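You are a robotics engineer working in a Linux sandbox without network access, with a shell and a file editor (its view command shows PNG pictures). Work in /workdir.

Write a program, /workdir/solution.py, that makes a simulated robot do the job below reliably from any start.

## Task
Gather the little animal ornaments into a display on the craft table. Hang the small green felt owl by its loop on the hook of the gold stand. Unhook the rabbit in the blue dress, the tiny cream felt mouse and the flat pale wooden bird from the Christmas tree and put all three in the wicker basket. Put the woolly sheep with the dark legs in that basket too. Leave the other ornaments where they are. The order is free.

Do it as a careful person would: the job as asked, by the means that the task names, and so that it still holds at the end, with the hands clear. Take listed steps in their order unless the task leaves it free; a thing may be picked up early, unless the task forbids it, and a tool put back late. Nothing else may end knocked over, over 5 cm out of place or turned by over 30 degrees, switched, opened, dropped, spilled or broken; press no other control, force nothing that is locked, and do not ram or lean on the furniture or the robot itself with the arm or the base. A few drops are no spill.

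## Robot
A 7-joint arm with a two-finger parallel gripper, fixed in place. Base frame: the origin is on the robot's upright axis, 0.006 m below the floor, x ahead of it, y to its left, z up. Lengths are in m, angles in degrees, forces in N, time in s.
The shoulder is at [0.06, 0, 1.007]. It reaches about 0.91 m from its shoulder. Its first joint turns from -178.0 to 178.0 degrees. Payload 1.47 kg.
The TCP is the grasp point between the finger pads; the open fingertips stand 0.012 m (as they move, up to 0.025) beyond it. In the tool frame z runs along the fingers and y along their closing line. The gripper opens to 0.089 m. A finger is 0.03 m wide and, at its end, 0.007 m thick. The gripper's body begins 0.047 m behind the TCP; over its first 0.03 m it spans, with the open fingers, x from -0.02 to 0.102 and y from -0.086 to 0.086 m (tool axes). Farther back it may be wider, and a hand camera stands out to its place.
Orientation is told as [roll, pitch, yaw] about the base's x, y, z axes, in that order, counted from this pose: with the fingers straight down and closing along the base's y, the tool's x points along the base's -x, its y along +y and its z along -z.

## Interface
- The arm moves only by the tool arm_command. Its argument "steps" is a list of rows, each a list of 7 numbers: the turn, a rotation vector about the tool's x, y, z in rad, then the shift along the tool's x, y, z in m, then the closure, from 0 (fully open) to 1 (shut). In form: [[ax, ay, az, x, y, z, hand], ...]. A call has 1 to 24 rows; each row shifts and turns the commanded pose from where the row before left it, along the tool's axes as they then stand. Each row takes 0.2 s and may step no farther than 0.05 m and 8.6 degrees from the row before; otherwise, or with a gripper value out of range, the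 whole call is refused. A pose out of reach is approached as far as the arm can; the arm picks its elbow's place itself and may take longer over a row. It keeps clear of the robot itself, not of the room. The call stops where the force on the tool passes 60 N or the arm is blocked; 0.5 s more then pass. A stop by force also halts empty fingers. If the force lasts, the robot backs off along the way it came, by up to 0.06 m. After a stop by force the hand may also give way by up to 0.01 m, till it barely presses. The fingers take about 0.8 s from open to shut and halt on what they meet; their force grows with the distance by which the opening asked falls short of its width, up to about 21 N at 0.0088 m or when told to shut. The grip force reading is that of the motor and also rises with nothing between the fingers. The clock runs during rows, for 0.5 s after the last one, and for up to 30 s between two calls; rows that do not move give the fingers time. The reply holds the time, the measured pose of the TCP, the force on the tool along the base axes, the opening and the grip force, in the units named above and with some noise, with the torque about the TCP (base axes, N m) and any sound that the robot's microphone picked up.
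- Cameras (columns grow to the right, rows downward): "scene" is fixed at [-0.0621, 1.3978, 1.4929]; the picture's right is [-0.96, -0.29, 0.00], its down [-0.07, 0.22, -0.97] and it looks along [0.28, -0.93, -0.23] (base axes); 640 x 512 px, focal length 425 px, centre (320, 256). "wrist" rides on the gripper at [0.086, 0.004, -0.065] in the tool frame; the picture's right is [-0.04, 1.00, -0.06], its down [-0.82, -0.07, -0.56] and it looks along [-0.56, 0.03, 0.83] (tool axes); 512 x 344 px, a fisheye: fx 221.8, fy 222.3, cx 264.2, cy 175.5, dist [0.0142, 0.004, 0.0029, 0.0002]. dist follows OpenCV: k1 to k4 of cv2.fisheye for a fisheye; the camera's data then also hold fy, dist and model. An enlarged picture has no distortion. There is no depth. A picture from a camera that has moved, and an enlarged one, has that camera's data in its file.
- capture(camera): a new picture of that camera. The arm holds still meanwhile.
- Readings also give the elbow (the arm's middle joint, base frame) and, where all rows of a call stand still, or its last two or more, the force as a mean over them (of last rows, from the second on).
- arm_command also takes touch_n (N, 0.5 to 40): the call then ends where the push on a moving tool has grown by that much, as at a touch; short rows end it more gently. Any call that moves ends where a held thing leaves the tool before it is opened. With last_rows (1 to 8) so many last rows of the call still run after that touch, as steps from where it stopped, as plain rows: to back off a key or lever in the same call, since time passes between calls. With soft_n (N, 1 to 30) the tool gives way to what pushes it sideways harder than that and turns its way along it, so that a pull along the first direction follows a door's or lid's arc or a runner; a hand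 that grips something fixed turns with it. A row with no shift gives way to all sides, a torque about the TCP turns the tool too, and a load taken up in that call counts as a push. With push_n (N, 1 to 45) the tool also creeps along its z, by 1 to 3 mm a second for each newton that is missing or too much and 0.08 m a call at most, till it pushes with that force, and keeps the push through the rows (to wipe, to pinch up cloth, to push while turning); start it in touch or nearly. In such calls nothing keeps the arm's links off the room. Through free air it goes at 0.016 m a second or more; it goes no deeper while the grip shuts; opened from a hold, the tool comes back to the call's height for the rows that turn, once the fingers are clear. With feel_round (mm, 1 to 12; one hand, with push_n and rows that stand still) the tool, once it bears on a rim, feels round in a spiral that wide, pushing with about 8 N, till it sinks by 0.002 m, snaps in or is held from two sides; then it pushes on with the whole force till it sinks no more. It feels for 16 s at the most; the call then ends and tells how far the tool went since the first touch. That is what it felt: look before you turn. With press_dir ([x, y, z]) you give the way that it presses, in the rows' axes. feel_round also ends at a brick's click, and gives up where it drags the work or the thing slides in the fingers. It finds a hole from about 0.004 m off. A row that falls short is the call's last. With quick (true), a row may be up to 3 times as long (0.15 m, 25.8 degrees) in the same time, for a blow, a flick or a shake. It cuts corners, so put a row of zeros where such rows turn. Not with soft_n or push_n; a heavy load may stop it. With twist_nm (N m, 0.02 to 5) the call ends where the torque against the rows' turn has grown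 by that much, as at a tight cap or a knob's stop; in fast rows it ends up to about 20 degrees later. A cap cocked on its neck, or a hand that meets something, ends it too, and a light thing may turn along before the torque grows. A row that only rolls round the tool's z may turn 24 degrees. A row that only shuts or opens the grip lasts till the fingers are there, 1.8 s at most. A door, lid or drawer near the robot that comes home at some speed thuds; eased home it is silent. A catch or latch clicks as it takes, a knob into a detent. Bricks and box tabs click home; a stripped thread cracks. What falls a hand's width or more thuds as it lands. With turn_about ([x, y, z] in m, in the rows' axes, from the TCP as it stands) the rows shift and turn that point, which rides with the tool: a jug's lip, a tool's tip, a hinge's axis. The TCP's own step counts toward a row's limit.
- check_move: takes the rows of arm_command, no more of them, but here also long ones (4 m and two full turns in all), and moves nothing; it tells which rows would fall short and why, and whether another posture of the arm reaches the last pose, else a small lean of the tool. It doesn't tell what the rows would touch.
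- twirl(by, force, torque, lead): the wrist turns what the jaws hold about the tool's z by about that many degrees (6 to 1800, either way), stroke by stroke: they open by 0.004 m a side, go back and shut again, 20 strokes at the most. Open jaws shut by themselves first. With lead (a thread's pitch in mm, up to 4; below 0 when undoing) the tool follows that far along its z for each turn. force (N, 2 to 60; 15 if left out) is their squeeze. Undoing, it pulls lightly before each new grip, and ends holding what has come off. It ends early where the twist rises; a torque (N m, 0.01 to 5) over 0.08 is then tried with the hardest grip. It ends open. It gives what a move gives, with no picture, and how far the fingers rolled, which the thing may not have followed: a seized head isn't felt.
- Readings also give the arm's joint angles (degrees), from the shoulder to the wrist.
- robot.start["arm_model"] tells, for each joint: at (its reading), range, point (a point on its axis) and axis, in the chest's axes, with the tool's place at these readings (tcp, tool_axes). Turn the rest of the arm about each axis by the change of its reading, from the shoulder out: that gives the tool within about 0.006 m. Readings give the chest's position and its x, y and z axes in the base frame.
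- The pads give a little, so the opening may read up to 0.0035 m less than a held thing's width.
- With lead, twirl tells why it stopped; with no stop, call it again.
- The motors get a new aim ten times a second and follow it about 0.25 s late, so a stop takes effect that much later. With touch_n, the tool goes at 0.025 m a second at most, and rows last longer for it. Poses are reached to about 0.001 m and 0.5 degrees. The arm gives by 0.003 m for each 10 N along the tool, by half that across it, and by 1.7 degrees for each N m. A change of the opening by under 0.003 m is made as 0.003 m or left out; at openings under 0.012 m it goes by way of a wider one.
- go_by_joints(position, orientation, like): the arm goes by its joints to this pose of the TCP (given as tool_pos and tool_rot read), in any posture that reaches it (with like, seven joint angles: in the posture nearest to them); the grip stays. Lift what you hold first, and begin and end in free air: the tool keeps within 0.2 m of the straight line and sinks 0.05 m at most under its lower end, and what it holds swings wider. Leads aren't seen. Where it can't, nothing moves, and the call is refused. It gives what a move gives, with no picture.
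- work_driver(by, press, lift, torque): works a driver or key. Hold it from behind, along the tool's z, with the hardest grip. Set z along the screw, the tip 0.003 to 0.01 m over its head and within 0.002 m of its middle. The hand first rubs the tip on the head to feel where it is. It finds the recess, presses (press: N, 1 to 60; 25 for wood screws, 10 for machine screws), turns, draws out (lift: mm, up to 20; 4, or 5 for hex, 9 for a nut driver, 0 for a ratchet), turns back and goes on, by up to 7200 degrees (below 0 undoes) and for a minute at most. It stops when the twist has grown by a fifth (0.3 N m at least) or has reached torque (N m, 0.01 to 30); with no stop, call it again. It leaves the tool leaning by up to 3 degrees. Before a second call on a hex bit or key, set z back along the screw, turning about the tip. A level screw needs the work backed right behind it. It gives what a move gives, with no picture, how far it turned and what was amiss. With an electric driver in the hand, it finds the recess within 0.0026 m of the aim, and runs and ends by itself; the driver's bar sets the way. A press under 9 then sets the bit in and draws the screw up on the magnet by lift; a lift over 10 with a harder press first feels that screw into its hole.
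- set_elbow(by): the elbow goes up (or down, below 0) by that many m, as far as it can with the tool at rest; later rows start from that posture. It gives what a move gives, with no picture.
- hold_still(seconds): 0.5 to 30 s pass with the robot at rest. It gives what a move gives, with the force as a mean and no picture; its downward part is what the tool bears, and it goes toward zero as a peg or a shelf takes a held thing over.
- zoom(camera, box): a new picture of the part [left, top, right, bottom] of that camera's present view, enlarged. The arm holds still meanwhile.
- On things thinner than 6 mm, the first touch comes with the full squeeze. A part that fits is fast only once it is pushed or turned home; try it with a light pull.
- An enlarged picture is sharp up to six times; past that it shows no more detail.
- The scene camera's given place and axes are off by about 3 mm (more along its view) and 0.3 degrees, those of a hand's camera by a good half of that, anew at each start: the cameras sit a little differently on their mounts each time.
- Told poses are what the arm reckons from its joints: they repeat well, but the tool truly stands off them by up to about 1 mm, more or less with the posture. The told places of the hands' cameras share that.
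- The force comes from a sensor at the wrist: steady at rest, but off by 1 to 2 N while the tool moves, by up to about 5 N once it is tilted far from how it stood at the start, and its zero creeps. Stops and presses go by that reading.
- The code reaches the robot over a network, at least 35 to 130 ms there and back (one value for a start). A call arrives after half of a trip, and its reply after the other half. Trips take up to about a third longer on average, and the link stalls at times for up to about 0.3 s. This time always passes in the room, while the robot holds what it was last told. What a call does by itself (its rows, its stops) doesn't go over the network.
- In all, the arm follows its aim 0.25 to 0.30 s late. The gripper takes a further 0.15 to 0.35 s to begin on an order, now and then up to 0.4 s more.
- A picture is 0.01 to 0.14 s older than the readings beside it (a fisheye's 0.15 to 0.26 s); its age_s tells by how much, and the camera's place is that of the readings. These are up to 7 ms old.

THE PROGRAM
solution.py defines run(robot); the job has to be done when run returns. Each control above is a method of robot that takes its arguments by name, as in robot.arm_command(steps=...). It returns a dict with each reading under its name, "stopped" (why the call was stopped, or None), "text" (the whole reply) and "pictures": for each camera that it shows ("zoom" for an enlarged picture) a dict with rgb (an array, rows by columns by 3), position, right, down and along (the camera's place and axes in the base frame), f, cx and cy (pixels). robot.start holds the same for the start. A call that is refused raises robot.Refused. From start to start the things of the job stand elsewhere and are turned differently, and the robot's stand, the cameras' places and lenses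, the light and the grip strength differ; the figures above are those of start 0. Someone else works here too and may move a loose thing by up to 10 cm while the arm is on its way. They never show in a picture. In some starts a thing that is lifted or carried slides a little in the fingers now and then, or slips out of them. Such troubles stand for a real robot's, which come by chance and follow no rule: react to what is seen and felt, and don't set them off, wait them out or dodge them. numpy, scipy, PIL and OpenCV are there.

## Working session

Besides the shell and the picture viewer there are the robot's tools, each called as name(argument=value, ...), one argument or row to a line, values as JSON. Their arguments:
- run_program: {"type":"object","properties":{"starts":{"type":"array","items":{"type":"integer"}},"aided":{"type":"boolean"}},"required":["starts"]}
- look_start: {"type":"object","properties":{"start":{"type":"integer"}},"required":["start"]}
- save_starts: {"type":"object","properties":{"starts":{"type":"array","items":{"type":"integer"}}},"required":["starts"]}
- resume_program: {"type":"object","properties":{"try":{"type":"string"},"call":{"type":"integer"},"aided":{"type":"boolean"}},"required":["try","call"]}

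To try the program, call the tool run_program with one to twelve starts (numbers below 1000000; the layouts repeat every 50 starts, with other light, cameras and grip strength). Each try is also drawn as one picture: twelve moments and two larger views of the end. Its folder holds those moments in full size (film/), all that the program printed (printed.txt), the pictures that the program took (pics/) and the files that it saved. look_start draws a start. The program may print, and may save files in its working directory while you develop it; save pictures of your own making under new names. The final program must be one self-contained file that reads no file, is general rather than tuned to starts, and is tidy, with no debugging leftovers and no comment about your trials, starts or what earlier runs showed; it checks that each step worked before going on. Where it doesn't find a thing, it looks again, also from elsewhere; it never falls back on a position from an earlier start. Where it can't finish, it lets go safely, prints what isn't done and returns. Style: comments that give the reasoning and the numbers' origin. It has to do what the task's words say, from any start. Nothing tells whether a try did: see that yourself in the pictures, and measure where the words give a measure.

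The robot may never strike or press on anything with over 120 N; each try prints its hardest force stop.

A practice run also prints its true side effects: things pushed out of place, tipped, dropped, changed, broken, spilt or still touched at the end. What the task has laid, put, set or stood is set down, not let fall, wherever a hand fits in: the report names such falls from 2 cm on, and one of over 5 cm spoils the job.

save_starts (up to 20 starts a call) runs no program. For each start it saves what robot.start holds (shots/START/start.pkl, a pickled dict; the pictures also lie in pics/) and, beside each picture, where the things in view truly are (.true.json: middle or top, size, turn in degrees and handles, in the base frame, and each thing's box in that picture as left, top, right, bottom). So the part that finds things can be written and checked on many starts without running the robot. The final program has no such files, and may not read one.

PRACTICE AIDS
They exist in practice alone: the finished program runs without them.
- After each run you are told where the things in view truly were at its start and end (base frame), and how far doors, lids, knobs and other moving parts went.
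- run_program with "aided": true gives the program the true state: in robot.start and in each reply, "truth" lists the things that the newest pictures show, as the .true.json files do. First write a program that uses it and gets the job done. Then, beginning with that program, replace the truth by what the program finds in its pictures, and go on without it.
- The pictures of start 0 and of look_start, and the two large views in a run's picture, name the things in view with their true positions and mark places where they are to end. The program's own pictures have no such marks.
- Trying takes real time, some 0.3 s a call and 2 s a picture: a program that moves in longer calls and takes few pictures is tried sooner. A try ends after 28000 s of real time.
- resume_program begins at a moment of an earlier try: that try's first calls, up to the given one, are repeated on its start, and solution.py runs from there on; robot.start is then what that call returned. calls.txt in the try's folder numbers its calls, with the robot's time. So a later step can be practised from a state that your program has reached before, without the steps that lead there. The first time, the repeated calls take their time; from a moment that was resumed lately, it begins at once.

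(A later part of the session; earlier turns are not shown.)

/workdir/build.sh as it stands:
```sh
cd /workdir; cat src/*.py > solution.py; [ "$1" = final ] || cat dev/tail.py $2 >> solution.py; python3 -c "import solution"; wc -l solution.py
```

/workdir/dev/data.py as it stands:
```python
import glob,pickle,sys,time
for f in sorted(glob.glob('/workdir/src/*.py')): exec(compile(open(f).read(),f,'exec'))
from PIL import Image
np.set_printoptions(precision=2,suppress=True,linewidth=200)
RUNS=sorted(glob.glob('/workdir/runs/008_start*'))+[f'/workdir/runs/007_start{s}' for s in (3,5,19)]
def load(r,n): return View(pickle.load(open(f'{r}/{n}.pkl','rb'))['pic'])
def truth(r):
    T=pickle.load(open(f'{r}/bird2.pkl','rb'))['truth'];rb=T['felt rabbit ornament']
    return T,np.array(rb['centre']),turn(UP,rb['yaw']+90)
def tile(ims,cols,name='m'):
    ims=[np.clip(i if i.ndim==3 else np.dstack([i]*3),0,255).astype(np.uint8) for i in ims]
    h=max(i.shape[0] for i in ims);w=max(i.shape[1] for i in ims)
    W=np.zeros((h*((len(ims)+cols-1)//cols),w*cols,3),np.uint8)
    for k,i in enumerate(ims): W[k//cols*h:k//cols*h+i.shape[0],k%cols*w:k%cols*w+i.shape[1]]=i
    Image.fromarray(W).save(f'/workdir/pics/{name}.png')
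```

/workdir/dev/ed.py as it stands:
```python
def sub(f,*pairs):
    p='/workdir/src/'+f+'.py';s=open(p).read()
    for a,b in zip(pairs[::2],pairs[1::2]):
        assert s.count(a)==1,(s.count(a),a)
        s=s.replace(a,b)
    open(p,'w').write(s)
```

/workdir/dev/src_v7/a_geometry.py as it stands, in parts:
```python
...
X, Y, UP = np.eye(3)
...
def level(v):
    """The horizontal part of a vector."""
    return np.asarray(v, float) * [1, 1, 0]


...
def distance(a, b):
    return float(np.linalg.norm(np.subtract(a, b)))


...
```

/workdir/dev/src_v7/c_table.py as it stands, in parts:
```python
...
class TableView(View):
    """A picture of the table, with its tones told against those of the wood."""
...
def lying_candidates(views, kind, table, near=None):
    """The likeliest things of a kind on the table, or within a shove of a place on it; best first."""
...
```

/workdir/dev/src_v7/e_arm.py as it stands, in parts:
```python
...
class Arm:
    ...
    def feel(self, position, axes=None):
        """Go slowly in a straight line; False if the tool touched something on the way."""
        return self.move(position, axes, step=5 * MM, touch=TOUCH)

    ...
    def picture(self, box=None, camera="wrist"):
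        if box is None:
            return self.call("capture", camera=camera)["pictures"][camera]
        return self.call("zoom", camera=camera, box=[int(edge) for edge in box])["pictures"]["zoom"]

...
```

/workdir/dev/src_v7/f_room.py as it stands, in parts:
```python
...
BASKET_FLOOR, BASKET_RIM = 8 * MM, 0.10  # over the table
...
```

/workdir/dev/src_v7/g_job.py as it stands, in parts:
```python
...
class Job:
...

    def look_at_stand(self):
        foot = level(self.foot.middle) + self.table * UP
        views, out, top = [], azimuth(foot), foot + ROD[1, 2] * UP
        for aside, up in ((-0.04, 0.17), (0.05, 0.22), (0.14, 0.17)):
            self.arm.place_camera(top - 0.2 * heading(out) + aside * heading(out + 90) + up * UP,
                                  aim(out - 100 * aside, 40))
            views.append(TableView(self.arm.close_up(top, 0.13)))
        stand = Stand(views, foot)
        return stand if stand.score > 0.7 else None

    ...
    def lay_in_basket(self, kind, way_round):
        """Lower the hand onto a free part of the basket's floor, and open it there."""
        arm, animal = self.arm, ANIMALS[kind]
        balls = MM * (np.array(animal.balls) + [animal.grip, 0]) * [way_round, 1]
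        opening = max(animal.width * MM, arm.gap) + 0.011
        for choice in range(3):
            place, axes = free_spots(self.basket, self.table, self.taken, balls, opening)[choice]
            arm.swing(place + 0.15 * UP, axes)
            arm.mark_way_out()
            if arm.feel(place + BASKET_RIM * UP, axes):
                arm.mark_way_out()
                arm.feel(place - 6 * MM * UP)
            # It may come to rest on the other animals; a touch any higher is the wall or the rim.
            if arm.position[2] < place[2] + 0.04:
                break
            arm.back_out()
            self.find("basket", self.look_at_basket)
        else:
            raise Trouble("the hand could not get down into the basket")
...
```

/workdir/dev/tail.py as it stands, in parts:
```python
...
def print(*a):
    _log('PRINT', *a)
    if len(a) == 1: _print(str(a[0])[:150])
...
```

run_program(
  starts=[372,373,360,176,152,403,409,414,418,420,428,429],
)

```text
start 372: the program ran to its end; ended at 465 s after 258 calls; force stops 0; side effects: none; picture: runs/045_start372/film.png
truly, at the start (base frame, m): felt owl ornament middle [0.4, 0.323, 0.776], turned 48.0 degrees; display stand hook top [0.503, 0.506, 1.065], turned -149.0 degrees; wicker basket middle [0.176, 0.493, 0.813], turned 30.0 degrees; felt rabbit ornament middle [0.606, -0.273, 1.593], turned -44.0 degrees; felt mouse ornament middle [0.581, -0.195, 1.521], turned -44.0 degrees; felt sheep ornament middle [0.338, 0.218, 0.776], turned 50.0 degrees; large lace bow middle [0.457, -0.316, 1.13], turned -44.0 degrees; teal paper honeycomb ball middle [0.707, 0.009, 1.306], turned -44.0 degrees; large ribbon bow middle [0.481, -0.395, 1.242], turned -44.0 degrees; pink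 paper honeycomb drop middle [0.518, -0.387, 1.067], turned -44.0 degrees
truly, at the end (base frame, m): felt owl ornament middle [0.499, 0.515, 1.026], turned 153.0 degrees; display stand hook top [0.503, 0.506, 1.065], turned -149.0 degrees; wooden bird ornament middle [0.136, 0.43, 0.78], turned 69.0 degrees; wicker basket middle [0.176, 0.494, 0.813], turned 30.0 degrees; felt rabbit ornament middle [0.198, 0.499, 0.809], turned 149.0 degrees; felt sheep ornament middle [0.147, 0.52, 0.784], turned -154.0 degrees
truly, parts that move: green fold-out ornament cover turns from 0 (shut) to 355 (open) degrees: -0 at the start, -0 to -0 on the way, -0 at the end; brown fold-out ornament cover turns from 0 (shut) to 355 (open) degrees: 354.8 at the start, 354.8 to 354.8 on the way, 354.8 at the end
All five animals are in their places.

start 373: the program ran to its end; ended at 443 s after 255 calls; force stops 0; side effects: none; picture: runs/045_start373/film.png
truly, at the start (base frame, m): felt owl ornament middle [0.532, -0.026, 0.783], turned -1.0 degrees; display stand hook top [0.769, 0.01, 1.072], turned 162.0 degrees; wicker basket middle [0.477, 0.141, 0.817], turned 172.0 degrees; felt rabbit ornament middle [0.232, -0.582, 1.6], turned -92.0 degrees; felt mouse ornament middle [0.273, -0.511, 1.528], turned -92.0 degrees; felt sheep ornament middle [0.41, -0.051, 0.782], turned 1.0 degrees
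truly, at the end (base frame, m): felt owl ornament middle [0.772, 0.022, 1.033], turned 104.0 degrees; display stand hook top [0.769, 0.01, 1.072], turned 162.0 degrees; wooden bird ornament middle [0.391, 0.185, 0.785], turned 2.0 degrees; wicker basket middle [0.478, 0.141, 0.817], turned 172.0 degrees; felt rabbit ornament middle [0.498, 0.121, 0.805], turned 107.0 degrees; felt mouse ornament middle [0.539, 0.173, 0.786], turned 164.0 degrees; felt sheep ornament middle [0.459, 0.182, 0.79], turned -174.0 degrees
truly, parts that move: green fold-out ornament cover turns from 0 (shut) to 355 (open) degrees: -0 at the start, -0 to -0 on the way, -0 at the end
All five animals are in their places.

start 360: the program ran to its end; ended at 442 s after 258 calls; force stops 0; side effects: none; picture: runs/045_start360/film.png
truly, at the start (base frame, m): felt owl ornament middle [0.407, 0.584, 0.78], turned 51.0 degrees; display stand hook top [0.491, 0.744, 1.069], turned -114.0 degrees; wicker basket middle [0.181, 0.68, 0.816], turned -14.0 degrees; felt rabbit ornament middle [0.656, 0.003, 1.597], turned -40.0 degrees; felt mouse ornament middle [0.626, 0.079, 1.525], turned -40.0 degrees; felt sheep ornament middle [0.352, 0.473, 0.779], turned 52.0 degrees; large lace bow middle [0.511, -0.051, 1.133], turned -40.0 degrees; large ribbon bow middle [0.54, -0.128, 1.246], turned -40.0 degrees; pink paper honeycomb drop middle [0.577, -0.117, 1.071], turned -40.0 degrees; knitted skate ornament middle [0.608, -0.17, 1.332], turned -40.0 degrees; white paper honeycomb drop middle [0.569, -0.229, 1.056], turned -40.0 degrees; large bead garland middle [0.733, -0.123, 1.23]
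truly, at the end (base frame, m): felt owl ornament middle [0.508, 0.736, 1.029], turned 177.0 degrees; display stand hook top [0.491, 0.744, 1.069], turned -114.0 degrees; wooden bird ornament middle [0.251, 0.699, 0.783], turned -157.0 degrees; wicker basket middle [0.181, 0.68, 0.816], turned -14.0 degrees; felt rabbit ornament middle [0.169, 0.698, 0.8], turned -106.0 degrees; felt mouse ornament middle [0.174, 0.716, 0.788], turned 148.0 degrees; felt sheep ornament middle [0.204, 0.712, 0.787], turned 169.0 degrees
truly, parts that move: right table drawer slides from 0 (shut) to 320 (open) mm: 0 at the start, 0 to 0 on the way, 0 at the end; green fold-out ornament cover turns from 0 (shut) to 355 (open) degrees: -0 at the start, -0 to -0 on the way, -0 at the end
All five animals are in their places.

start 176: the program ran to its end; ended at 449 s after 258 calls; force stops 0; side effects: none; picture: runs/045_start176/film.png
truly, at the start (base frame, m): felt owl ornament middle [0.548, -0.026, 0.782], turned -1.0 degrees; display stand hook top [0.737, 0.015, 1.071], turned -165.0 degrees; wooden bird ornament middle [0.249, -0.494, 1.4], turned -92.0 degrees; wicker basket middle [0.49, 0.18, 0.818], turned 92.0 degrees; felt rabbit ornament middle [0.243, -0.579, 1.599], turned -92.0 degrees; felt mouse ornament middle [0.285, -0.509, 1.527], turned -92.0 degrees; felt sheep ornament middle [0.427, -0.05, 0.782], turned 1.0 degrees
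truly, at the end (base frame, m): felt owl ornament middle [0.735, 0.024, 1.032], turned 134.0 degrees; display stand hook top [0.737, 0.015, 1.071], turned -165.0 degrees; wooden bird ornament middle [0.489, 0.262, 0.809], turned -68.0 degrees; wicker basket middle [0.491, 0.18, 0.818], turned 92.0 degrees; felt rabbit ornament middle [0.493, 0.156, 0.812], turned 34.0 degrees; felt mouse ornament middle [0.521, 0.141, 0.79], turned 65.0 degrees; felt sheep ornament middle [0.528, 0.191, 0.79], turned 93.0 degrees
truly, parts that move: right table drawer slides from 0 (shut) to 320 (open) mm: 0 at the start, 0 to 0 on the way, 0 at the end; green fold-out ornament cover turns from 0 (shut) to 355 (open) degrees: -0 at the start, -0 to -0 on the way, -0 at the end; brown fold-out ornament cover turns from 0 (shut) to 355 (open) degrees: 354.8 at the start, 354.8 to 354.8 on the way, 354.8 at the end
All five animals are in their places.

start 152: the program ran to its end; ended at 442 s after 254 calls; force stops 0; side effects: none; picture: runs/045_start152/film.png
truly, at the start (base frame, m): felt owl ornament middle [0.391, 0.318, 0.782], turned 48.0 degrees; display stand hook top [0.502, 0.495, 1.071], turned -152.0 degrees; wooden bird ornament middle [0.532, -0.219, 1.399], turned -45.0 degrees; wicker basket middle [0.162, 0.462, 0.817], turned -10.0 degrees; felt rabbit ornament middle [0.591, -0.28, 1.598], turned -45.0 degrees; felt mouse ornament middle [0.568, -0.202, 1.526], turned -45.0 degrees; felt sheep ornament middle [0.317, 0.207, 0.781], turned 53.0 degrees; large lace bow middle [0.442, -0.322, 1.135], turned -45.0 degrees; teal paper honeycomb ball middle [0.695, 0.002, 1.311], turned -45.0 degrees; large ribbon bow middle [0.465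, -0.401, 1.247], turned -45.0 degrees; pink paper honeycomb drop middle [0.503, -0.393, 1.072], turned -45.0 degrees
truly, at the end (base frame, m): felt owl ornament middle [0.498, 0.503, 1.032], turned 155.0 degrees; display stand hook top [0.502, 0.495, 1.071], turned -152.0 degrees; wooden bird ornament middle [0.1, 0.504, 0.784], turned -32.0 degrees; wicker basket middle [0.164, 0.463, 0.817], turned -11.0 degrees; felt rabbit ornament middle [0.182, 0.449, 0.803], turned 103.0 degrees; felt mouse ornament middle [0.154, 0.493, 0.789], turned 151.0 degrees; felt sheep ornament middle [0.184, 0.49, 0.789], turned 170.0 degrees
truly, parts that move: green fold-out ornament cover turns from 0 (shut) to 355 (open) degrees: -0 at the start, -0 to -0 on the way, -0 at the end
All five animals are in their places.

start 403: the program ran to its end; ended at 447 s after 256 calls; force stops 0; side effects: none; picture: runs/045_start403/film.png
truly, at the start (base frame, m): felt owl ornament middle [0.522, 0.016, 0.772], turned 6.0 degrees; display stand hook top [0.719, 0.054, 1.061], turned -158.0 degrees; wooden bird ornament middle [0.265, -0.476, 1.39], turned -87.0 degrees; wicker basket middle [0.461, 0.336, 0.807], turned -65.0 degrees; felt rabbit ornament middle [0.268, -0.561, 1.589], turned -87.0 degrees; felt mouse ornament middle [0.303, -0.487, 1.517], turned -87.0 degrees; felt sheep ornament middle [0.399, -0.017, 0.771], turned 11.0 degrees
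truly, at the end (base frame, m): felt owl ornament middle [0.716, 0.063, 1.022], turned 146.0 degrees; display stand hook top [0.719, 0.054, 1.061], turned -158.0 degrees; wooden bird ornament middle [0.509, 0.293, 0.777], turned -172.0 degrees; wicker basket middle [0.465, 0.337, 0.807], turned -65.0 degrees; felt rabbit ornament middle [0.46, 0.356, 0.795], turned -129.0 degrees; felt mouse ornament middle [0.485, 0.363, 0.779], turned 110.0 degrees; felt sheep ornament middle [0.505, 0.339, 0.779], turned 116.0 degrees
truly, parts that move: green fold-out ornament cover turns from 0 (shut) to 355 (open) degrees: -0 at the start, -0 to -0 on the way, -0 at the end; right table drawer slides from 0 (shut) to 320 (open) mm: 0 at the start, 0 to 0 on the way, 0 at the end; brown fold-out ornament cover turns from 0 (shut) to 355 (open) degrees: 354.8 at the start, 354.8 to 354.8 on the way, 354.8 at the end
All five animals are in their places.

start 409: the program ran to its end; ended at 441 s after 258 calls; force stops 0; side effects: none; picture: runs/045_start409/film.png
truly, at the start (base frame, m): felt owl ornament middle [0.41, 0.373, 0.772], turned 39.0 degrees; display stand hook top [0.538, 0.527, 1.061], turned -145.0 degrees; wooden bird ornament middle [0.483, -0.178, 1.39], turned -52.0 degrees; wicker basket middle [0.187, 0.542, 0.808], turned 32.0 degrees; felt rabbit ornament middle [0.534, -0.246, 1.588], turned -52.0 degrees; felt mouse ornament middle [0.521, -0.165, 1.516], turned -52.0 degrees; felt sheep ornament middle [0.333, 0.276, 0.771], turned 41.0 degrees; large lace bow middle [0.381, -0.269, 1.125], turned -52.0 degrees; teal paper honeycomb ball middle [0.672, 0.021, 1.301], turned -52.0 degrees; large ribbon bow middle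 [0.395, -0.35, 1.238], turned -52.0 degrees; pink paper honeycomb drop middle [0.433, -0.347, 1.062], turned -52.0 degrees; knitted skate ornament middle [0.453, -0.406, 1.324], turned -52.0 degrees
truly, at the end (base frame, m): felt owl ornament middle [0.532, 0.535, 1.022], turned 158.0 degrees; display stand hook top [0.538, 0.527, 1.061], turned -145.0 degrees; wooden bird ornament middle [0.229, 0.601, 0.775], turned -101.0 degrees; wicker basket middle [0.188, 0.541, 0.808], turned 32.0 degrees; felt rabbit ornament middle [0.169, 0.536, 0.8], turned -25.0 degrees; felt mouse ornament middle [0.201, 0.587, 0.779], turned -171.0 degrees; felt sheep ornament middle [0.17, 0.542, 0.778], turned 31.0 degrees
truly, parts that move: green fold-out ornament cover turns from 0 (shut) to 355 (open) degrees: -0 at the start, -0 to -0 on the way, -0 at the end; brown fold-out ornament cover turns from 0 (shut) to 355 (open) degrees: 354.8 at the start, 354.8 to 354.8 on the way, 354.8 at the end
All five animals are in their places.

start 414: the program ran to its end; ended at 624 s after 356 calls; force stops 0; side effects: none; picture: runs/045_start414/film.png
truly, at the start (base frame, m): felt owl ornament middle [0.57, 0.015, 0.766], turned 1.0 degrees; display stand hook top [0.803, 0.018, 1.055], turned 163.0 degrees; wooden bird ornament middle [0.267, -0.451, 1.384], turned -93.0 degrees; wicker basket middle [0.535, 0.295, 0.799], turned 103.0 degrees; felt rabbit ornament middle [0.261, -0.536, 1.582], turned -93.0 degrees; felt mouse ornament middle [0.304, -0.466, 1.51], turned -92.0 degrees; felt sheep ornament middle [0.45, -0.008, 0.765], turned 1.0 degrees
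truly, at the end (base frame, m): felt owl ornament middle [0.806, 0.026, 1.016], turned 104.0 degrees; display stand hook top [0.803, 0.018, 1.055], turned 163.0 degrees; wooden bird ornament middle [0.498, 0.337, 0.768], turned -9.0 degrees; wicker basket middle [0.538, 0.297, 0.799], turned 103.0 degrees; felt rabbit ornament middle [0.535, 0.286, 0.786], turned 38.0 degrees; felt mouse ornament middle [0.513, 0.246, 0.769], turned -153.0 degrees; felt sheep ornament middle [0.577, 0.316, 0.773], turned 126.0 degrees
truly, parts that move: green fold-out ornament cover turns from 0 (shut) to 355 (open) degrees: -0 at the start, -0 to -0 on the way, -0 at the end; brown fold-out ornament cover turns from 0 (shut) to 355 (open) degrees: 354.8 at the start, 354.8 to 354.8 on the way, 354.8 at the end
The sheep: it slipped from the fingers.
The sheep: it was not seen in the basket.
The owl: it slipped from the fingers.
All five animals are in their places.

start 418: the program ran to its end; ended at 420 s after 255 calls; force stops 0; side effects: none; picture: runs/045_start418/film.png
truly, at the start (base frame, m): felt owl ornament middle [0.401, 0.334, 0.773], turned 42.0 degrees; display stand hook top [0.553, 0.486, 1.061], turned -148.0 degrees; wooden bird ornament middle [0.5, -0.215, 1.39], turned -49.0 degrees; wicker basket middle [0.216, 0.457, 0.808], turned -32.0 degrees; felt rabbit ornament middle [0.555, -0.281, 1.589], turned -49.0 degrees; felt mouse ornament middle [0.537, -0.2, 1.517], turned -49.0 degrees; felt sheep ornament middle [0.327, 0.231, 0.771], turned 44.0 degrees; large lace bow middle [0.403, -0.311, 1.125], turned -49.0 degrees; teal paper honeycomb ball middle [0.678, -0.007, 1.302], turned -49.0 degrees; large ribbon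 bow middle [0.421, -0.392, 1.238], turned -49.0 degrees; pink paper honeycomb drop middle [0.459, -0.387, 1.063], turned -49.0 degrees
truly, at the end (base frame, m): felt owl ornament middle [0.549, 0.495, 1.022], turned 153.0 degrees; display stand hook top [0.553, 0.486, 1.061], turned -148.0 degrees; wooden bird ornament middle [0.257, 0.389, 0.775], turned 122.0 degrees; wicker basket middle [0.216, 0.458, 0.808], turned -32.0 degrees; felt rabbit ornament middle [0.207, 0.472, 0.796], turned -90.0 degrees; felt mouse ornament middle [0.22, 0.49, 0.78], turned 132.0 degrees; felt sheep ornament middle [0.248, 0.48, 0.779], turned 154.0 degrees
truly, parts that move: green fold-out ornament cover turns from 0 (shut) to 355 (open) degrees: -0 at the start, -0 to -0 on the way, -0 at the end
All five animals are in their places.

start 420: the program ran to its end; ended at 456 s after 262 calls; force stops 0; side effects: none; picture: runs/045_start420/film.png
truly, at the start (base frame, m): felt owl ornament middle [0.422, 0.374, 0.764], turned 42.0 degrees; display stand hook top [0.535, 0.528, 1.053], turned -126.0 degrees; wooden bird ornament middle [0.521, -0.173, 1.382], turned -49.0 degrees; wicker basket middle [0.214, 0.467, 0.798], turned 127.0 degrees; felt rabbit ornament middle [0.575, -0.239, 1.581], turned -49.0 degrees; felt mouse ornament middle [0.558, -0.159, 1.509], turned -49.0 degrees; felt sheep ornament middle [0.35, 0.273, 0.763], turned 43.0 degrees; large lace bow middle [0.423, -0.269, 1.117], turned -49.0 degrees; large ribbon bow middle [0.44, -0.349, 1.23], turned -49.0 degrees; teal paper honeycomb ball middle [0.7, 0.034, 1.294], turned -49.0 degrees; pink paper honeycomb drop middle [0.479, -0.345, 1.055], turned -49.0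 degrees; knitted skate ornament middle [0.501, -0.402, 1.316], turned -49.0 degrees
truly, at the end (base frame, m): felt owl ornament middle [0.527, 0.534, 1.014], turned 175.0 degrees; display stand hook top [0.535, 0.528, 1.053], turned -126.0 degrees; wooden bird ornament middle [0.14, 0.499, 0.767], turned -24.0 degrees; wicker basket middle [0.214, 0.467, 0.798], turned 127.0 degrees; felt rabbit ornament middle [0.221, 0.458, 0.788], turned 52.0 degrees; felt mouse ornament middle [0.205, 0.43, 0.771], turned -79.0 degrees; felt sheep ornament middle [0.245, 0.479, 0.771], turned 113.0 degrees
truly, parts that move: green fold-out ornament cover turns from 0 (shut) to 355 (open) degrees: -0 at the start, -0 to -0 on the way, -0 at the end
All five animals are in their places.

start 428: the program ran to its end; ended at 439 s after 260 calls; force stops 0; side effects: none; picture: runs/045_start428/film.png
truly, at the start (base frame, m): felt owl ornament middle [0.405, 0.353, 0.78], turned 42.0 degrees; display stand hook top [0.559, 0.507, 1.068], turned -132.0 degrees; wooden bird ornament middle [0.511, -0.193, 1.397], turned -49.0 degrees; wicker basket middle [0.206, 0.423, 0.816], turned 130.0 degrees; felt rabbit ornament middle [0.566, -0.258, 1.596], turned -49.0 degrees; felt mouse ornament middle [0.548, -0.178, 1.524], turned -48.0 degrees; felt sheep ornament middle [0.333, 0.252, 0.779], turned 44.0 degrees; large lace bow middle [0.415, -0.289, 1.133], turned -49.0 degrees; large ribbon bow middle [0.433, -0.37, 1.245], turned -49.0 degrees; teal paper honeycomb ball middle [0.687, 0.017, 1.309], turned -49.0 degrees; pink paper honeycomb drop middle [0.471, -0.364, 1.07], turned -49.0 degrees; knitted skate ornament middle [0.494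, -0.422, 1.331], turned -49.0 degrees
truly, at the end (base frame, m): felt owl ornament middle [0.552, 0.513, 1.029], turned 172.0 degrees; display stand hook top [0.559, 0.507, 1.068], turned -132.0 degrees; wooden bird ornament middle [0.133, 0.461, 0.783], turned -26.0 degrees; wicker basket middle [0.206, 0.423, 0.816], turned 130.0 degrees; felt rabbit ornament middle [0.209, 0.41, 0.802], turned 92.0 degrees; felt mouse ornament middle [0.192, 0.397, 0.787], turned -76.0 degrees; felt sheep ornament middle [0.227, 0.456, 0.787], turned 132.0 degrees
truly, parts that move: green fold-out ornament cover turns from 0 (shut) to 355 (open) degrees: -0 at the start, -0 to -0 on the way, -0 at the end; brown fold-out ornament cover turns from 0 (shut) to 355 (open) degrees: 354.8 at the start, 354.8 to 354.8 on the way, 354.8 at the end
All five animals are in their places.

start 429: the program ran to its end; ended at 453 s after 269 calls; force stops 0; side effects: none; picture: runs/045_start429/film.png
truly, at the start (base frame, m): felt owl ornament middle [0.41, 0.421, 0.783], turned 52.0 degrees; display stand hook top [0.531, 0.599, 1.072], turned -128.0 degrees; wicker basket middle [0.146, 0.565, 0.819], turned -75.0 degrees; felt rabbit ornament middle [0.648, -0.164, 1.6], turned -41.0 degrees; felt mouse ornament middle [0.619, -0.087, 1.528], turned -41.0 degrees; felt sheep ornament middle [0.353, 0.312, 0.783], turned 51.0 degrees; large lace bow middle [0.502, -0.215, 1.136], turned -41.0 degrees; large ribbon bow middle [0.53, -0.292, 1.249], turned -41.0 degrees; pink paper honeycomb drop middle [0.567, -0.282, 1.074], turned -41.0 degrees; teal paper honeycomb ball middle [0.733, 0.124, 1.313], turned -41.0 degrees
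truly, at the end (base frame, m): felt owl ornament middle [0.523, 0.604, 1.033], turned 175.0 degrees; display stand hook top [0.531, 0.599, 1.072], turned -128.0 degrees; wooden bird ornament middle [0.151, 0.597, 0.786], turned -108.0 degrees; wicker basket middle [0.146, 0.565, 0.819], turned -75.0 degrees; felt rabbit ornament middle [0.136, 0.586, 0.801], turned 9.0 degrees; felt mouse ornament middle [0.127, 0.536, 0.791], turned -97.0 degrees; felt sheep ornament middle [0.183, 0.556, 0.791], turned 93.0 degrees
truly, parts that move: right table drawer slides from 0 (shut) to 320 (open) mm: 0 at the start, 0 to 0 on the way, 0 at the end; green fold-out ornament cover turns from 0 (shut) to 355 (open) degrees: -0 at the start, -0 to -0 on the way, -0 at the end; brown fold-out ornament cover turns from 0 (shut) to 355 (open) degrees: 354.8 at the start, 354.8 to 354.8 on the way, 354.8 at the end
All five animals are in their places.
```

```bash
cd /workdir/dev; python3 - <<'E'
from data import *
ims=[]
for r in ('372','176'):
  for f in sorted(glob.glob(f'/workdir/runs/045_start{r}/*look_at_basket*'))[3::2]:
    im=np.array(pickle.load(open(f,'rb'))['pic']['rgb'])[20:300,230:512]
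    ims.append(cv2.resize(im,None,fx=1.5,fy=1.5,interpolation=cv2.INTER_CUBIC))
tile(ims,3)
E
```

```text
(no output)
```

View /workdir/pics/m.png

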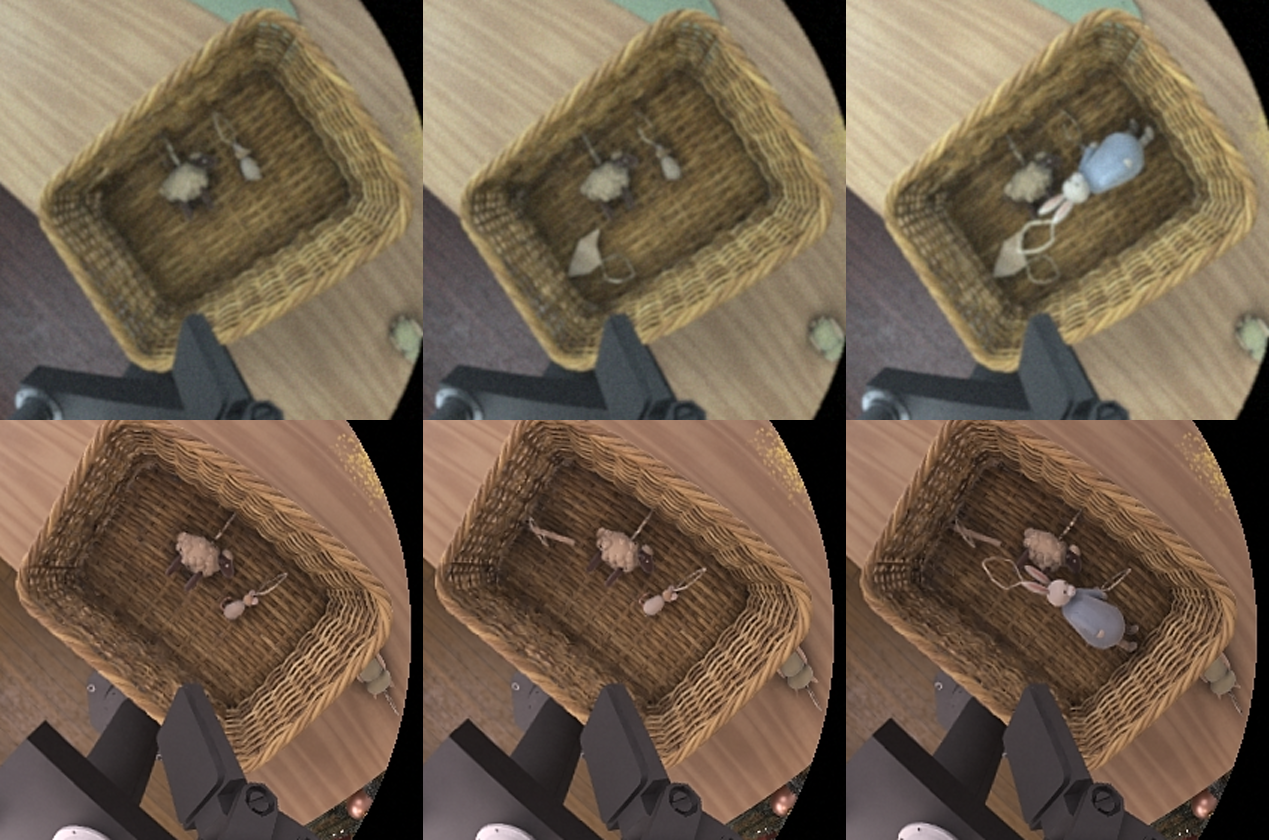

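```bash
cd /workdir; cat src/a_geometry.py src/d_owl.py
```

```text
"""Gather the animal ornaments: sheep, mouse, bird and rabbit into the basket, the owl onto the stand's hook.

There is no depth, so each thing is found by fitting its shape and colours to pictures that the hand's
camera takes from several places: first a survey, then a close look right before the hand goes there.
Heights are settled by touch. Each step is checked by the fingers' gap, the force or a new picture;
after any trouble the arm backs out the way it came, sets down what it holds and looks anew.

Lengths are in m and angles in degrees, in the base frame, unless a comment says otherwise.
"""

from contextlib import suppress
from typing import NamedTuple

import cv2
import numpy as np
from scipy.spatial import KDTree
from scipy.spatial.transform import Rotation

# ----------------------------------------------------------------------------
# Geometry
# ----------------------------------------------------------------------------

X, Y, UP = np.eye(3)
MM = 0.001


def unit(v):
    v = np.asarray(v, float)
    return v / np.linalg.norm(v, axis=-1, keepdims=True)


def level(v):
    """The horizontal part of a vector."""
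    return np.asarray(v, float) * [1, 1, 0]


def heading(degrees):
    a = np.radians(degrees)
    return np.stack([np.cos(a), np.sin(a), np.zeros_like(a)], -1)


def bearing(v):
    return float(np.degrees(np.arctan2(v[1], v[0])))


def wrap(degrees, period=360):
    return (degrees + period / 2) % period - period / 2


def turn(axis, degrees):
    """Rotation matrix about an axis; a stack of them for an array of angles."""
    return Rotation.from_rotvec(np.multiply.outer(np.radians(degrees), axis)).as_matrix()


def angle_between(R0, R1):
    return float(np.degrees(Rotation.from_matrix(R0.T @ R1).magnitude()))


def distance(a, b):
    return float(np.linalg.norm(np.subtract(a, b)))


def along_polyline(corners, spacing):
    """Evenly spread points on a polyline, and its direction at each."""
    points, directions = [], []
    for a, b in zip(corners[:-1], corners[1:]):
        n = max(1, round(distance(a, b) / spacing))
        points += [a + (b - a) * (i + 0.5) / n for i in range(n)]
        directions += [unit(b - a)] * n
    return np.array(points), np.array(directions)


def placed(points, positions, rotations):
    """Model points (m, 3) under each of n poses: (n, m, 3)."""
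    return positions[:, None] + points @ np.swapaxes(rotations, -1, -2)


def grid(*axes):
    """All combinations of the given values, one a row."""
    return np.stack(np.meshgrid(*axes, indexing="ij"), -1).reshape(-1, len(axes))


def climb(score, guess, spread, rounds=10, samples=300):
    """Maximise score (rows of parameters -> values) near a guess by a shrinking random search."""
    random = np.random.default_rng(0)
    elite = np.atleast_2d(np.asarray(guess, float))
    for shrink in np.geomspace(1, 0.05, rounds):
        parents = elite[random.integers(len(elite), size=samples)]
        tried = np.vstack([elite, parents + random.normal(size=parents.shape) * spread * shrink])
        values = score(tried)
        elite = tried[np.argsort(-values)[:8]]
    return elite[0], float(values.max())


def best_apart(points, values, spacing, count):
    """Indices of the highest values whose points keep a spacing from each other."""
    values, chosen = np.array(values, float), []
    while len(chosen) < count and np.isfinite(values).any():
        chosen.append(int(np.argmax(values)))
        values[np.linalg.norm(points - points[chosen[-1]], axis=1) < spacing] = -np.inf
    return chosen


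# ----------------------------------------------------------------------------
# Pictures
# ----------------------------------------------------------------------------


def blur(image, sigma):
    return cv2.GaussianBlur(np.asarray(image, np.float32), (0, 0), sigma)


def ramp(value, low, high):
    """0 at low, 1 at high, straight between and flat beyond."""
    return np.clip((value - low) / (high - low), 0, 1)


class View:
    """A picture with its camera's data."""

    def __init__(self, picture):
        self.rgb = np.asarray(picture["rgb"], np.float32)
        self.eye = np.array(picture["position"], float)
        self.axes = np.column_stack([picture["right"], picture["down"], picture["along"]])
        self.focal = np.array([picture["f"], picture.get("fy", picture["f"])])
        self.centre = np.array([picture["cx"], picture["cy"]])
        self.fisheye = picture["dist"] if picture.get("model") == "fisheye" else None
        self.size = np.array(self.rgb.shape[1::-1])

    def project(self, points):
        d = (points - self.eye) @ self.axes
        if self.fisheye is None:
            scale = 1 / np.maximum(d[..., 2], 1e-6)
        else:
            off_axis = np.maximum(np.hypot(d[..., 0], d[..., 1]), 1e-9)
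            angle = np.arctan2(off_axis, d[..., 2])
            scale = angle * np.polyval([*self.fisheye[::-1], 1], angle**2) / off_axis
        return self.centre + self.focal * d[..., :2] * scale[..., None]

    def pixels(self, length, point):
        """About how many pixels a length spans at a point."""
        if self.fisheye is None:
            return length * self.focal[0] / max((point - self.eye) @ self.axes[:, 2], 0.01)
        return length * self.focal[0] / distance(point, self.eye)

    def sample(self, image, points, outside=0.0):
        """The values that an image of this view has where the points show."""
        # Pixel middles lie at half steps; OpenCV takes maps of limited width, hence the folding.
        uv = (self.project(points) - 0.5).reshape(-1, 2).astype(np.float32)
        folded = np.pad(uv, ((0, -len(uv) % 1024), (0, 0))).reshape(-1, 1024, 2)
        values = cv2.remap(np.asarray(image, np.float32), folded, None, cv2.INTER_LINEAR,
                           borderValue=(outside,) * 4)
        return values.reshape(-1, *image.shape[2:])[:len(uv)].reshape(points.shape[:-1] + image.shape[2:])

    def tones(self, sigma=0.7):
        """Brightness, redness (R over G) and yellowness (G over B) as logarithms.

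        Exposure and colour cast then only add constants, which drop out against a reference
        in the same picture.
        """
        r, g, b = np.moveaxis(np.log(blur(self.rgb, sigma) + 8), -1, 0)
        return np.dstack([(r + g + b) / 3, r - g, g - b])


# ----------------------------------------------------------------------------
# Seeing a loop, on the table or in the hand
# ----------------------------------------------------------------------------


class LoopView(View):
    """A picture in which to look for cord.

    With an earlier view from the same fixed camera, only what has changed since is kept.
    """

    def __init__(self, picture, before=None):
        super().__init__(picture)
        self.marks = (self.tones() - (before.tones() if before else 0)) * [1, 2, 2]

    def cord(self, points, directions):
        """Evidence (0..1) for a line that differs from both its sides in the same way."""
        aside = CORD * unit(np.cross(points - self.eye, directions) + 1e-9)
        middle, left, right = (self.sample(self.marks, points + k * aside) for k in (0, 1, -1))
        return np.tanh(np.sqrt(((middle - left) * (middle - right)).sum(-1).clip(0)) / 0.4)


class Loop(NamedTuple):
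    knot: np.ndarray
    axes: np.ndarray
    seen: np.ndarray  # how much of the cord each view shows

    def moved(self, position, axes):
        """The loop in the base frame, if it was told in a frame with this pose."""
        return self._replace(knot=position + axes @ self.knot, axes=axes @ self.axes)

    def relative(self, position, axes):
        """The reverse of `moved`."""
        return self.moved(-axes.T @ position, axes.T)

    def centred(self):
        """The loop (in the tool's frame) once the pads have squared its animal up between them."""
        knot, up = self.knot * [1, 0, 1], unit(self.axes[:, 2] * [1, 0, 1])
        return self._replace(knot=knot, axes=np.column_stack([Y, np.cross(up, Y), up]))


def fit_loop(views, knot, axes, reach, tilts=(0,), rolls=(0,)):
    """A loop near a guess: within a reach (mm, along its own axes), tilted in its plane or rolled."""
    points, directions = along_polyline(LOOP, 3 * MM)

    def pose(rows):
        R = axes @ turn(X, rows[:, 3]) @ turn(Y, rows[:, 4]) @ turn(UP, rows[:, 5])
        return knot + (LOOP_MIDDLE + rows[:, :3]) @ axes.T - R @ LOOP_MIDDLE, R

    def seen(rows):
        knots, R = pose(rows)
        cord = placed(points, knots, R), placed(directions, 0 * knots, R)
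        return np.array([view.cord(*cord).mean(1) for view in views])

    def score(rows):
        # A slight pull to the guess settles what the pictures leave open. Lines beyond the reach
        # belong to the room.
        pull = 0.03 * np.linalg.norm(rows / [0.01, 0.01, 0.01, 30, 30, 90], axis=1)
        return seen(rows).mean(0) - pull - (np.abs(rows[:, :3]) / MM > np.add(reach, 0.5)).any(1)

    rows = grid(*(MM * np.arange(-far, far + 0.1, 1.5) for far in reach), tilts, [0], rolls)
    best, _ = climb(score, rows[np.argsort(-score(rows))[:30]], [1.5 * MM] * 3 + [6] * 3, rounds=14)
    (knot_found,), (axes_found,) = pose(best[None])
    return Loop(knot_found, axes_found, seen(best[None])[:, 0])


def lying_loop(views, thing):
    """The loop of a lying animal, on edge, flat or anywhere between."""
    on_edge = np.column_stack([heading(thing.yaw + 90), UP, heading(thing.yaw)])
    return fit_loop(views, thing.origin, on_edge, (6, 9, 6), rolls=np.arange(-90, 90, 15))
```

```bash
cd /workdir; cat runs/03[1-9]*/printed.txt runs/04*/printed.txt | sort | uniq -c | sort -rn | grep -E "The |Stopped|way back" | cut -c1-140; python3 - <<'E'
import glob,re,numpy as np
n=0
for f in sorted(glob.glob('runs/0[2-4]*/log.txt')):
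    t=open(f).read(); n+=1
    def seq(pat): return [np.array(m.split(),float)[:2] for m in re.findall(pat,t)]
    b=seq(r'look_at_basket.*\n +FIT Lying basket/1 likeness=0.[5-9]\d* middle=\[([^\]]*)\]')
    ft=seq(r'FIT Lying foot/4 likeness=0.[89]\d* middle=\[([^\]]*)\]')[:1]+seq(r'FIT Stand +score=0.[7-9]\d* foot=\[([^\]]*)\]')
    for name,s in (('basket',b),('stand',ft)):
        d=[np.linalg.norm(x-y) for x,y in zip(s,s[1:])]
        if d and max(d)>0.025: print(f[5:18],name,round(max(d),3),'at look',int(np.argmax(d))+1)
print(n)
E
```

```text
     22 The owl: the owl was not seen on the table.
     20 On the way back: the arm fell short of a pose.
     13 The sheep: the fingers did not meet the table where it was seen.
     11 The sheep: it slipped from the fingers.
     10 The sheep: it was not seen in the basket.
     10 The owl: the fingers did not meet the table where it was seen.
      8 The sheep: the sheep was not seen on the table.
      6 The owl: it slipped from the fingers.
      5 The sheep: it could not be brought to lie fit to be taken.
      5 The bird: the arm fell short of a pose.
      4 The mouse: the mouse was not seen on the table.
      3 The sheep: the basket was not seen on the table.
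      3 The sheep: the arm fell short of a pose.
      3 The rabbit: the arm fell short of a pose.
      3 The owl: it has to be taken anew where there is more room.
      3 Stopped: the arm could not get back over the table.
      2 The owl: the hook is no longer where it was seen.
      2 The owl: the fingers shut on nothing.
      1 The sheep: it clings to the fingers.
      1 The rabbit: the hand could not get down into the basket.
      1 The owl: the loop did not go over the hook.
      1 The mouse: it was not seen in the basket.
025_start117/ basket 0.095 at look 9
032_start168/ basket 0.08 at look 1
035_start102/ basket 0.059 at look 1
036_start223/ basket 0.044 at look 1
037_start273/ basket 0.055 at look 1
041_start360/ basket 0.082 at look 1
044_start173/ basket 0.051 at look 5
142
```

```bash
cd /workdir; cat src/b_tree.py
```

```text
# ----------------------------------------------------------------------------
# Seeing the ornaments on the tree
# ----------------------------------------------------------------------------
# Shapes are the things' own dimensions, measured on pictures rectified to scale. An ornament's
# frame has its origin at the knot, where the loop meets the body: z runs up through the loop,
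# y across it and x through its opening.

# All ornaments have the same stiff loop, 28 mm wide and 35 mm tall, of 1.8 mm cord.
LOOP = MM * np.array([(0, 0, 0), (0, 14, 12), (0, 12.5, 23), (0, 2, 34), (0, -2, 34),
                      (0, -12.5, 23), (0, -14, 12), (0, 0, 0)])
LOOP_MIDDLE = 17 * MM * UP
CORD = 1.8 * MM

# The round animals as (height, radius) in mm, from head to hem.
PROFILES = {
    "rabbit": [(-27, 7.5), (-34, 11), (-41, 9.5), (-50, 13), (-70, 17.5), (-88, 20.5),
               (-100, 19), (-108, 14)],
    "mouse": [(-3, 5.5), (-8, 5.2), (-13.5, 4), (-18, 5.5), (-28, 7.2), (-33, 5)],
}
# The bird is a plate; its outline as (across, height) in mm, from the knot by tail and beak.
BIRD_OUTLINE = MM * np.array([(0, 0), (-16, -9), (-29, -30), (14, -29), (32, -14), (15, -12), (0, 0)])


class TreeView(View):
    """A picture of the tree, with maps of what stands out from the needles."""

    def __init__(self, picture):
        super().__init__(picture)
        self.pale = self.stands_out(0)
        cream, blue = (ramp(cv2.morphologyEx(image, cv2.MORPH_OPEN, np.ones((3, 3))), 0.35, 0.7)
                       for image in (self.pale, self.stands_out(2)))
        self.solid = {"mouse": cream, "bird": cream, "rabbit": blue}

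    def stands_out(self, channel):
        """How far red (0) or blue (2) rises over that of the needles, which fill most of the picture.

        Brightness counts as well as hue, since overexposure may bleach the ornaments' own colours.
        """
        rgb = blur(self.rgb, 0.7)
        own, green = rgb[..., channel], rgb[..., 1]
        needles = own < np.percentile(own, 70)
        rise = own + 1.5 * np.minimum(own - green * own[needles].mean() / green[needles].mean(), 20)
        rise = np.where(own > 235, np.maximum(rise, own), rise)
        dull, bright = np.percentile(rise, [40, 99])
        return (rise - dull) / (bright - dull)


def foliage_bearing(view):
    """The mean bearing of the needles around eye level: nothing else is so dark, coarse and green."""
    brightness, redness, _ = np.moveaxis(view.tones(), -1, 0)
    coarseness = blur(np.abs(brightness - blur(brightness, 2)), 4)
    rays = grid(bearing(view.axes[:, 2]) + np.arange(-50, 51), np.linspace(-0.35, 0.1, 20))
    points = view.eye + heading(rays[:, 0]) + rays[:, 1:] * UP
    brightness, redness, coarseness = (view.sample(blur(m, 2), points) for m in (brightness, redness, coarseness))
    # The brightest things in view, walls or window, tell what white looks like.
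    white = brightness > np.percentile(brightness, 90)
    needles = ((brightness < brightness[white].mean() - 0.4) & (redness < np.median(redness[white]) + 0.02)
               & (coarseness > 0.025))
    return float(np.median(rays[needles, 0])) if needles.mean() > 0.05 else None


def line_contrast(view, image, points, directions, thickness):
    """How much an image is higher on a thin line than on the higher of its two sides."""
    aside = 1.1 * thickness * unit(np.cross(points - view.eye, directions) + 1e-9)
    beside = np.maximum(view.sample(image, points + aside), view.sample(image, points - aside))
    return view.sample(image, points) - beside


def hanging_loop_score(views, knots, yaws):
    """Evidence for a loop over each knot. Needles hide its top, so only the lower part counts."""
    points, directions = along_polyline(LOOP, 3 * MM)
    lower = (points[:, 2] > 2 * MM) & (points[:, 2] < 23 * MM)
    R = turn(UP, yaws)
    points, directions = placed(points[lower], knots, R), placed(directions[lower], 0 * knots, R)
    return np.mean([ramp(line_contrast(v, v.pale, points, directions, CORD), 0, 0.35).mean(1)
                    for v in views], 0)


def outline_samples(kind):
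    """Points (across, height) just inside and just outside an ornament's outline."""
    if kind == "bird":
        edge, directions = along_polyline(BIRD_OUTLINE, 7 * MM)
        middle = edge.mean(0)
        inside = np.vstack([middle + 0.8 * (edge - middle), middle + 0.4 * (edge[::3] - middle)])
        return inside, edge + 5 * MM * directions[:, ::-1] * [1, -1]
    heights, radii = MM * np.array(PROFILES[kind][::-1]).T
    h = np.linspace(heights[0], heights[-1], 10)
    r = np.interp(h, heights, radii)
    margin = 2 * MM + 0.15 * radii.max()
    inside = np.vstack([np.column_stack([k * r, h]) for k in (-0.75, 0, 0.75)])
    outside = np.vstack([np.column_stack([k * (r + margin), h]) for k in (-1, 1)])
    # Nothing hangs under the feet, which reach a fifth of the body's length below the hem.
    under = [(k * radii[0], 1.25 * heights[0]) for k in (-1, -0.3, 0.3, 1)]
    return inside, np.vstack([outside, under])


def body_score(views, kind, knots, yaws=None):
    """Pale inside the outline in every view and dark around it: 1 at best.

    The round animals show every view the same outline; the bird's plate faces along its yaw.
    """
    inside, outside = outline_samples(kind)
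    filled, around = [], []
    for view in views:
        across = heading(yaws + 90) if kind == "bird" else unit(np.cross(knots - view.eye, UP))
        for samples, values in ((inside, filled), (outside, around)):
            points = knots[:, None] + samples[:, :1] * across[:, None] + samples[:, 1:] * UP
            values.append(view.sample(view.solid[kind], points))
    # The two worst views count: a thin plate may be missed by the one that sees it edge on.
    return np.sort(filled, 0)[:2].mean((0, 2)) - np.mean(around, (0, 2))


class Hanging:
    """An ornament on its twig, fitted near a guess at its knot."""

    def __init__(self, views, kind, knot, reach):
        self.kind = kind
        yaws = np.arange(0.0, 360, 15)

        def body(rows):
            return body_score(views, kind, rows[:, :3], rows[:, 3])

        def loop(rows):
            return hanging_loop_score(views, rows[:, :3], rows[:, 4])

        # The body's broad peak leads to the loop's sharp one.
        rough, _ = climb(body, [[*knot, yaw] for yaw in yaws], [reach] * 3 + [10], rounds=6)
        steps = MM * np.arange(-6, 6.1, 1.5)
        rows = np.append(rough, 0) + grid(steps, steps, steps[1:-1], [0], yaws[:12])
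        rows = rows[np.argsort(-loop(rows))[:300]]
        rows = rows[np.argsort(-loop(rows) - body(rows))[:8]]
        best, _ = climb(lambda r: body(r) + loop(r), rows, [1.5 * MM] * 3 + [8, 8], rounds=6)
        self.knot, self.plate_yaw, self.loop_yaw = best[:3], best[3], best[4]
        self.body, self.loop = float(body(best[None])[0]), float(loop(best[None])[0])


def pale_places(views, kind, middle):
    """Points within 0.25 m of a place that have an ornament's colour in every view."""
    steps = np.arange(-0.25, 0.25, 4 * MM, dtype=np.float32)
    places = grid(steps, steps, steps) + middle.astype(np.float32)
    for view in views:
        # A wall or a window is pale too, but has no needles near it. The map is widened so
        # that nothing thin falls between the points.
        pale = cv2.dilate(view.solid[kind] * (blur(view.solid[kind], 20) < 0.9), np.ones((3, 5)))
        if len(places):
            places = places[view.sample(pale, places) > 0.5]
    return places


def hanging_candidates(views, kind, middle):
    """The two likeliest ornaments of a kind around a place, best first."""
    places = pale_places(views, kind, middle)
    if not len(places):
        return []
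    knots = places - outline_samples(kind)[0][:, 1].mean() * UP
    scores = np.full(len(knots), -np.inf)
    for part in np.array_split(np.arange(len(knots)), len(knots) // 5000 + 1):
        for yaw in np.arange(0.0, 360, 15) if kind == "bird" else [0.0]:
            tried = body_score(views, kind, knots[part], np.full(len(part), yaw))
            scores[part] = np.maximum(scores[part], tried)
    fits = [Hanging(views, kind, knots[i], 4 * MM) for i in best_apart(knots, scores, 0.025, 6)]
    # A loop tells an ornament from a gap in the needles, but a clear one no better than a faint one.
    merits = [fit.body + 0.3 * min(fit.loop, 0.45) for fit in fits]
    return [fits[i] for i in best_apart(np.array([fit.knot for fit in fits]), merits, 0.02, 2)]
```

```bash
cd /workdir/dev; python3 - <<'E'
from ed import *
sub('g_job',
'''    def look_at_stand(self):
''','''    def basket_stayed(self):
        """A last glance from wherever the hand is over the basket. It shows only a part, so it is coarse."""
        now = lying_candidates([TableView(self.arm.picture())], "basket", self.table, self.basket.middle)[0]
        return distance(level(now.middle), level(self.basket.middle)) < 0.025

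    def look_at_stand(self):
''',
'''            if arm.feel(place + BASKET_RIM * UP, axes):
''','''            if (choice > 0 or self.basket_stayed()) and arm.feel(place + BASKET_RIM * UP, axes):
''')
E
cd ..; sh build.sh
```

```text
1624 solution.py
```

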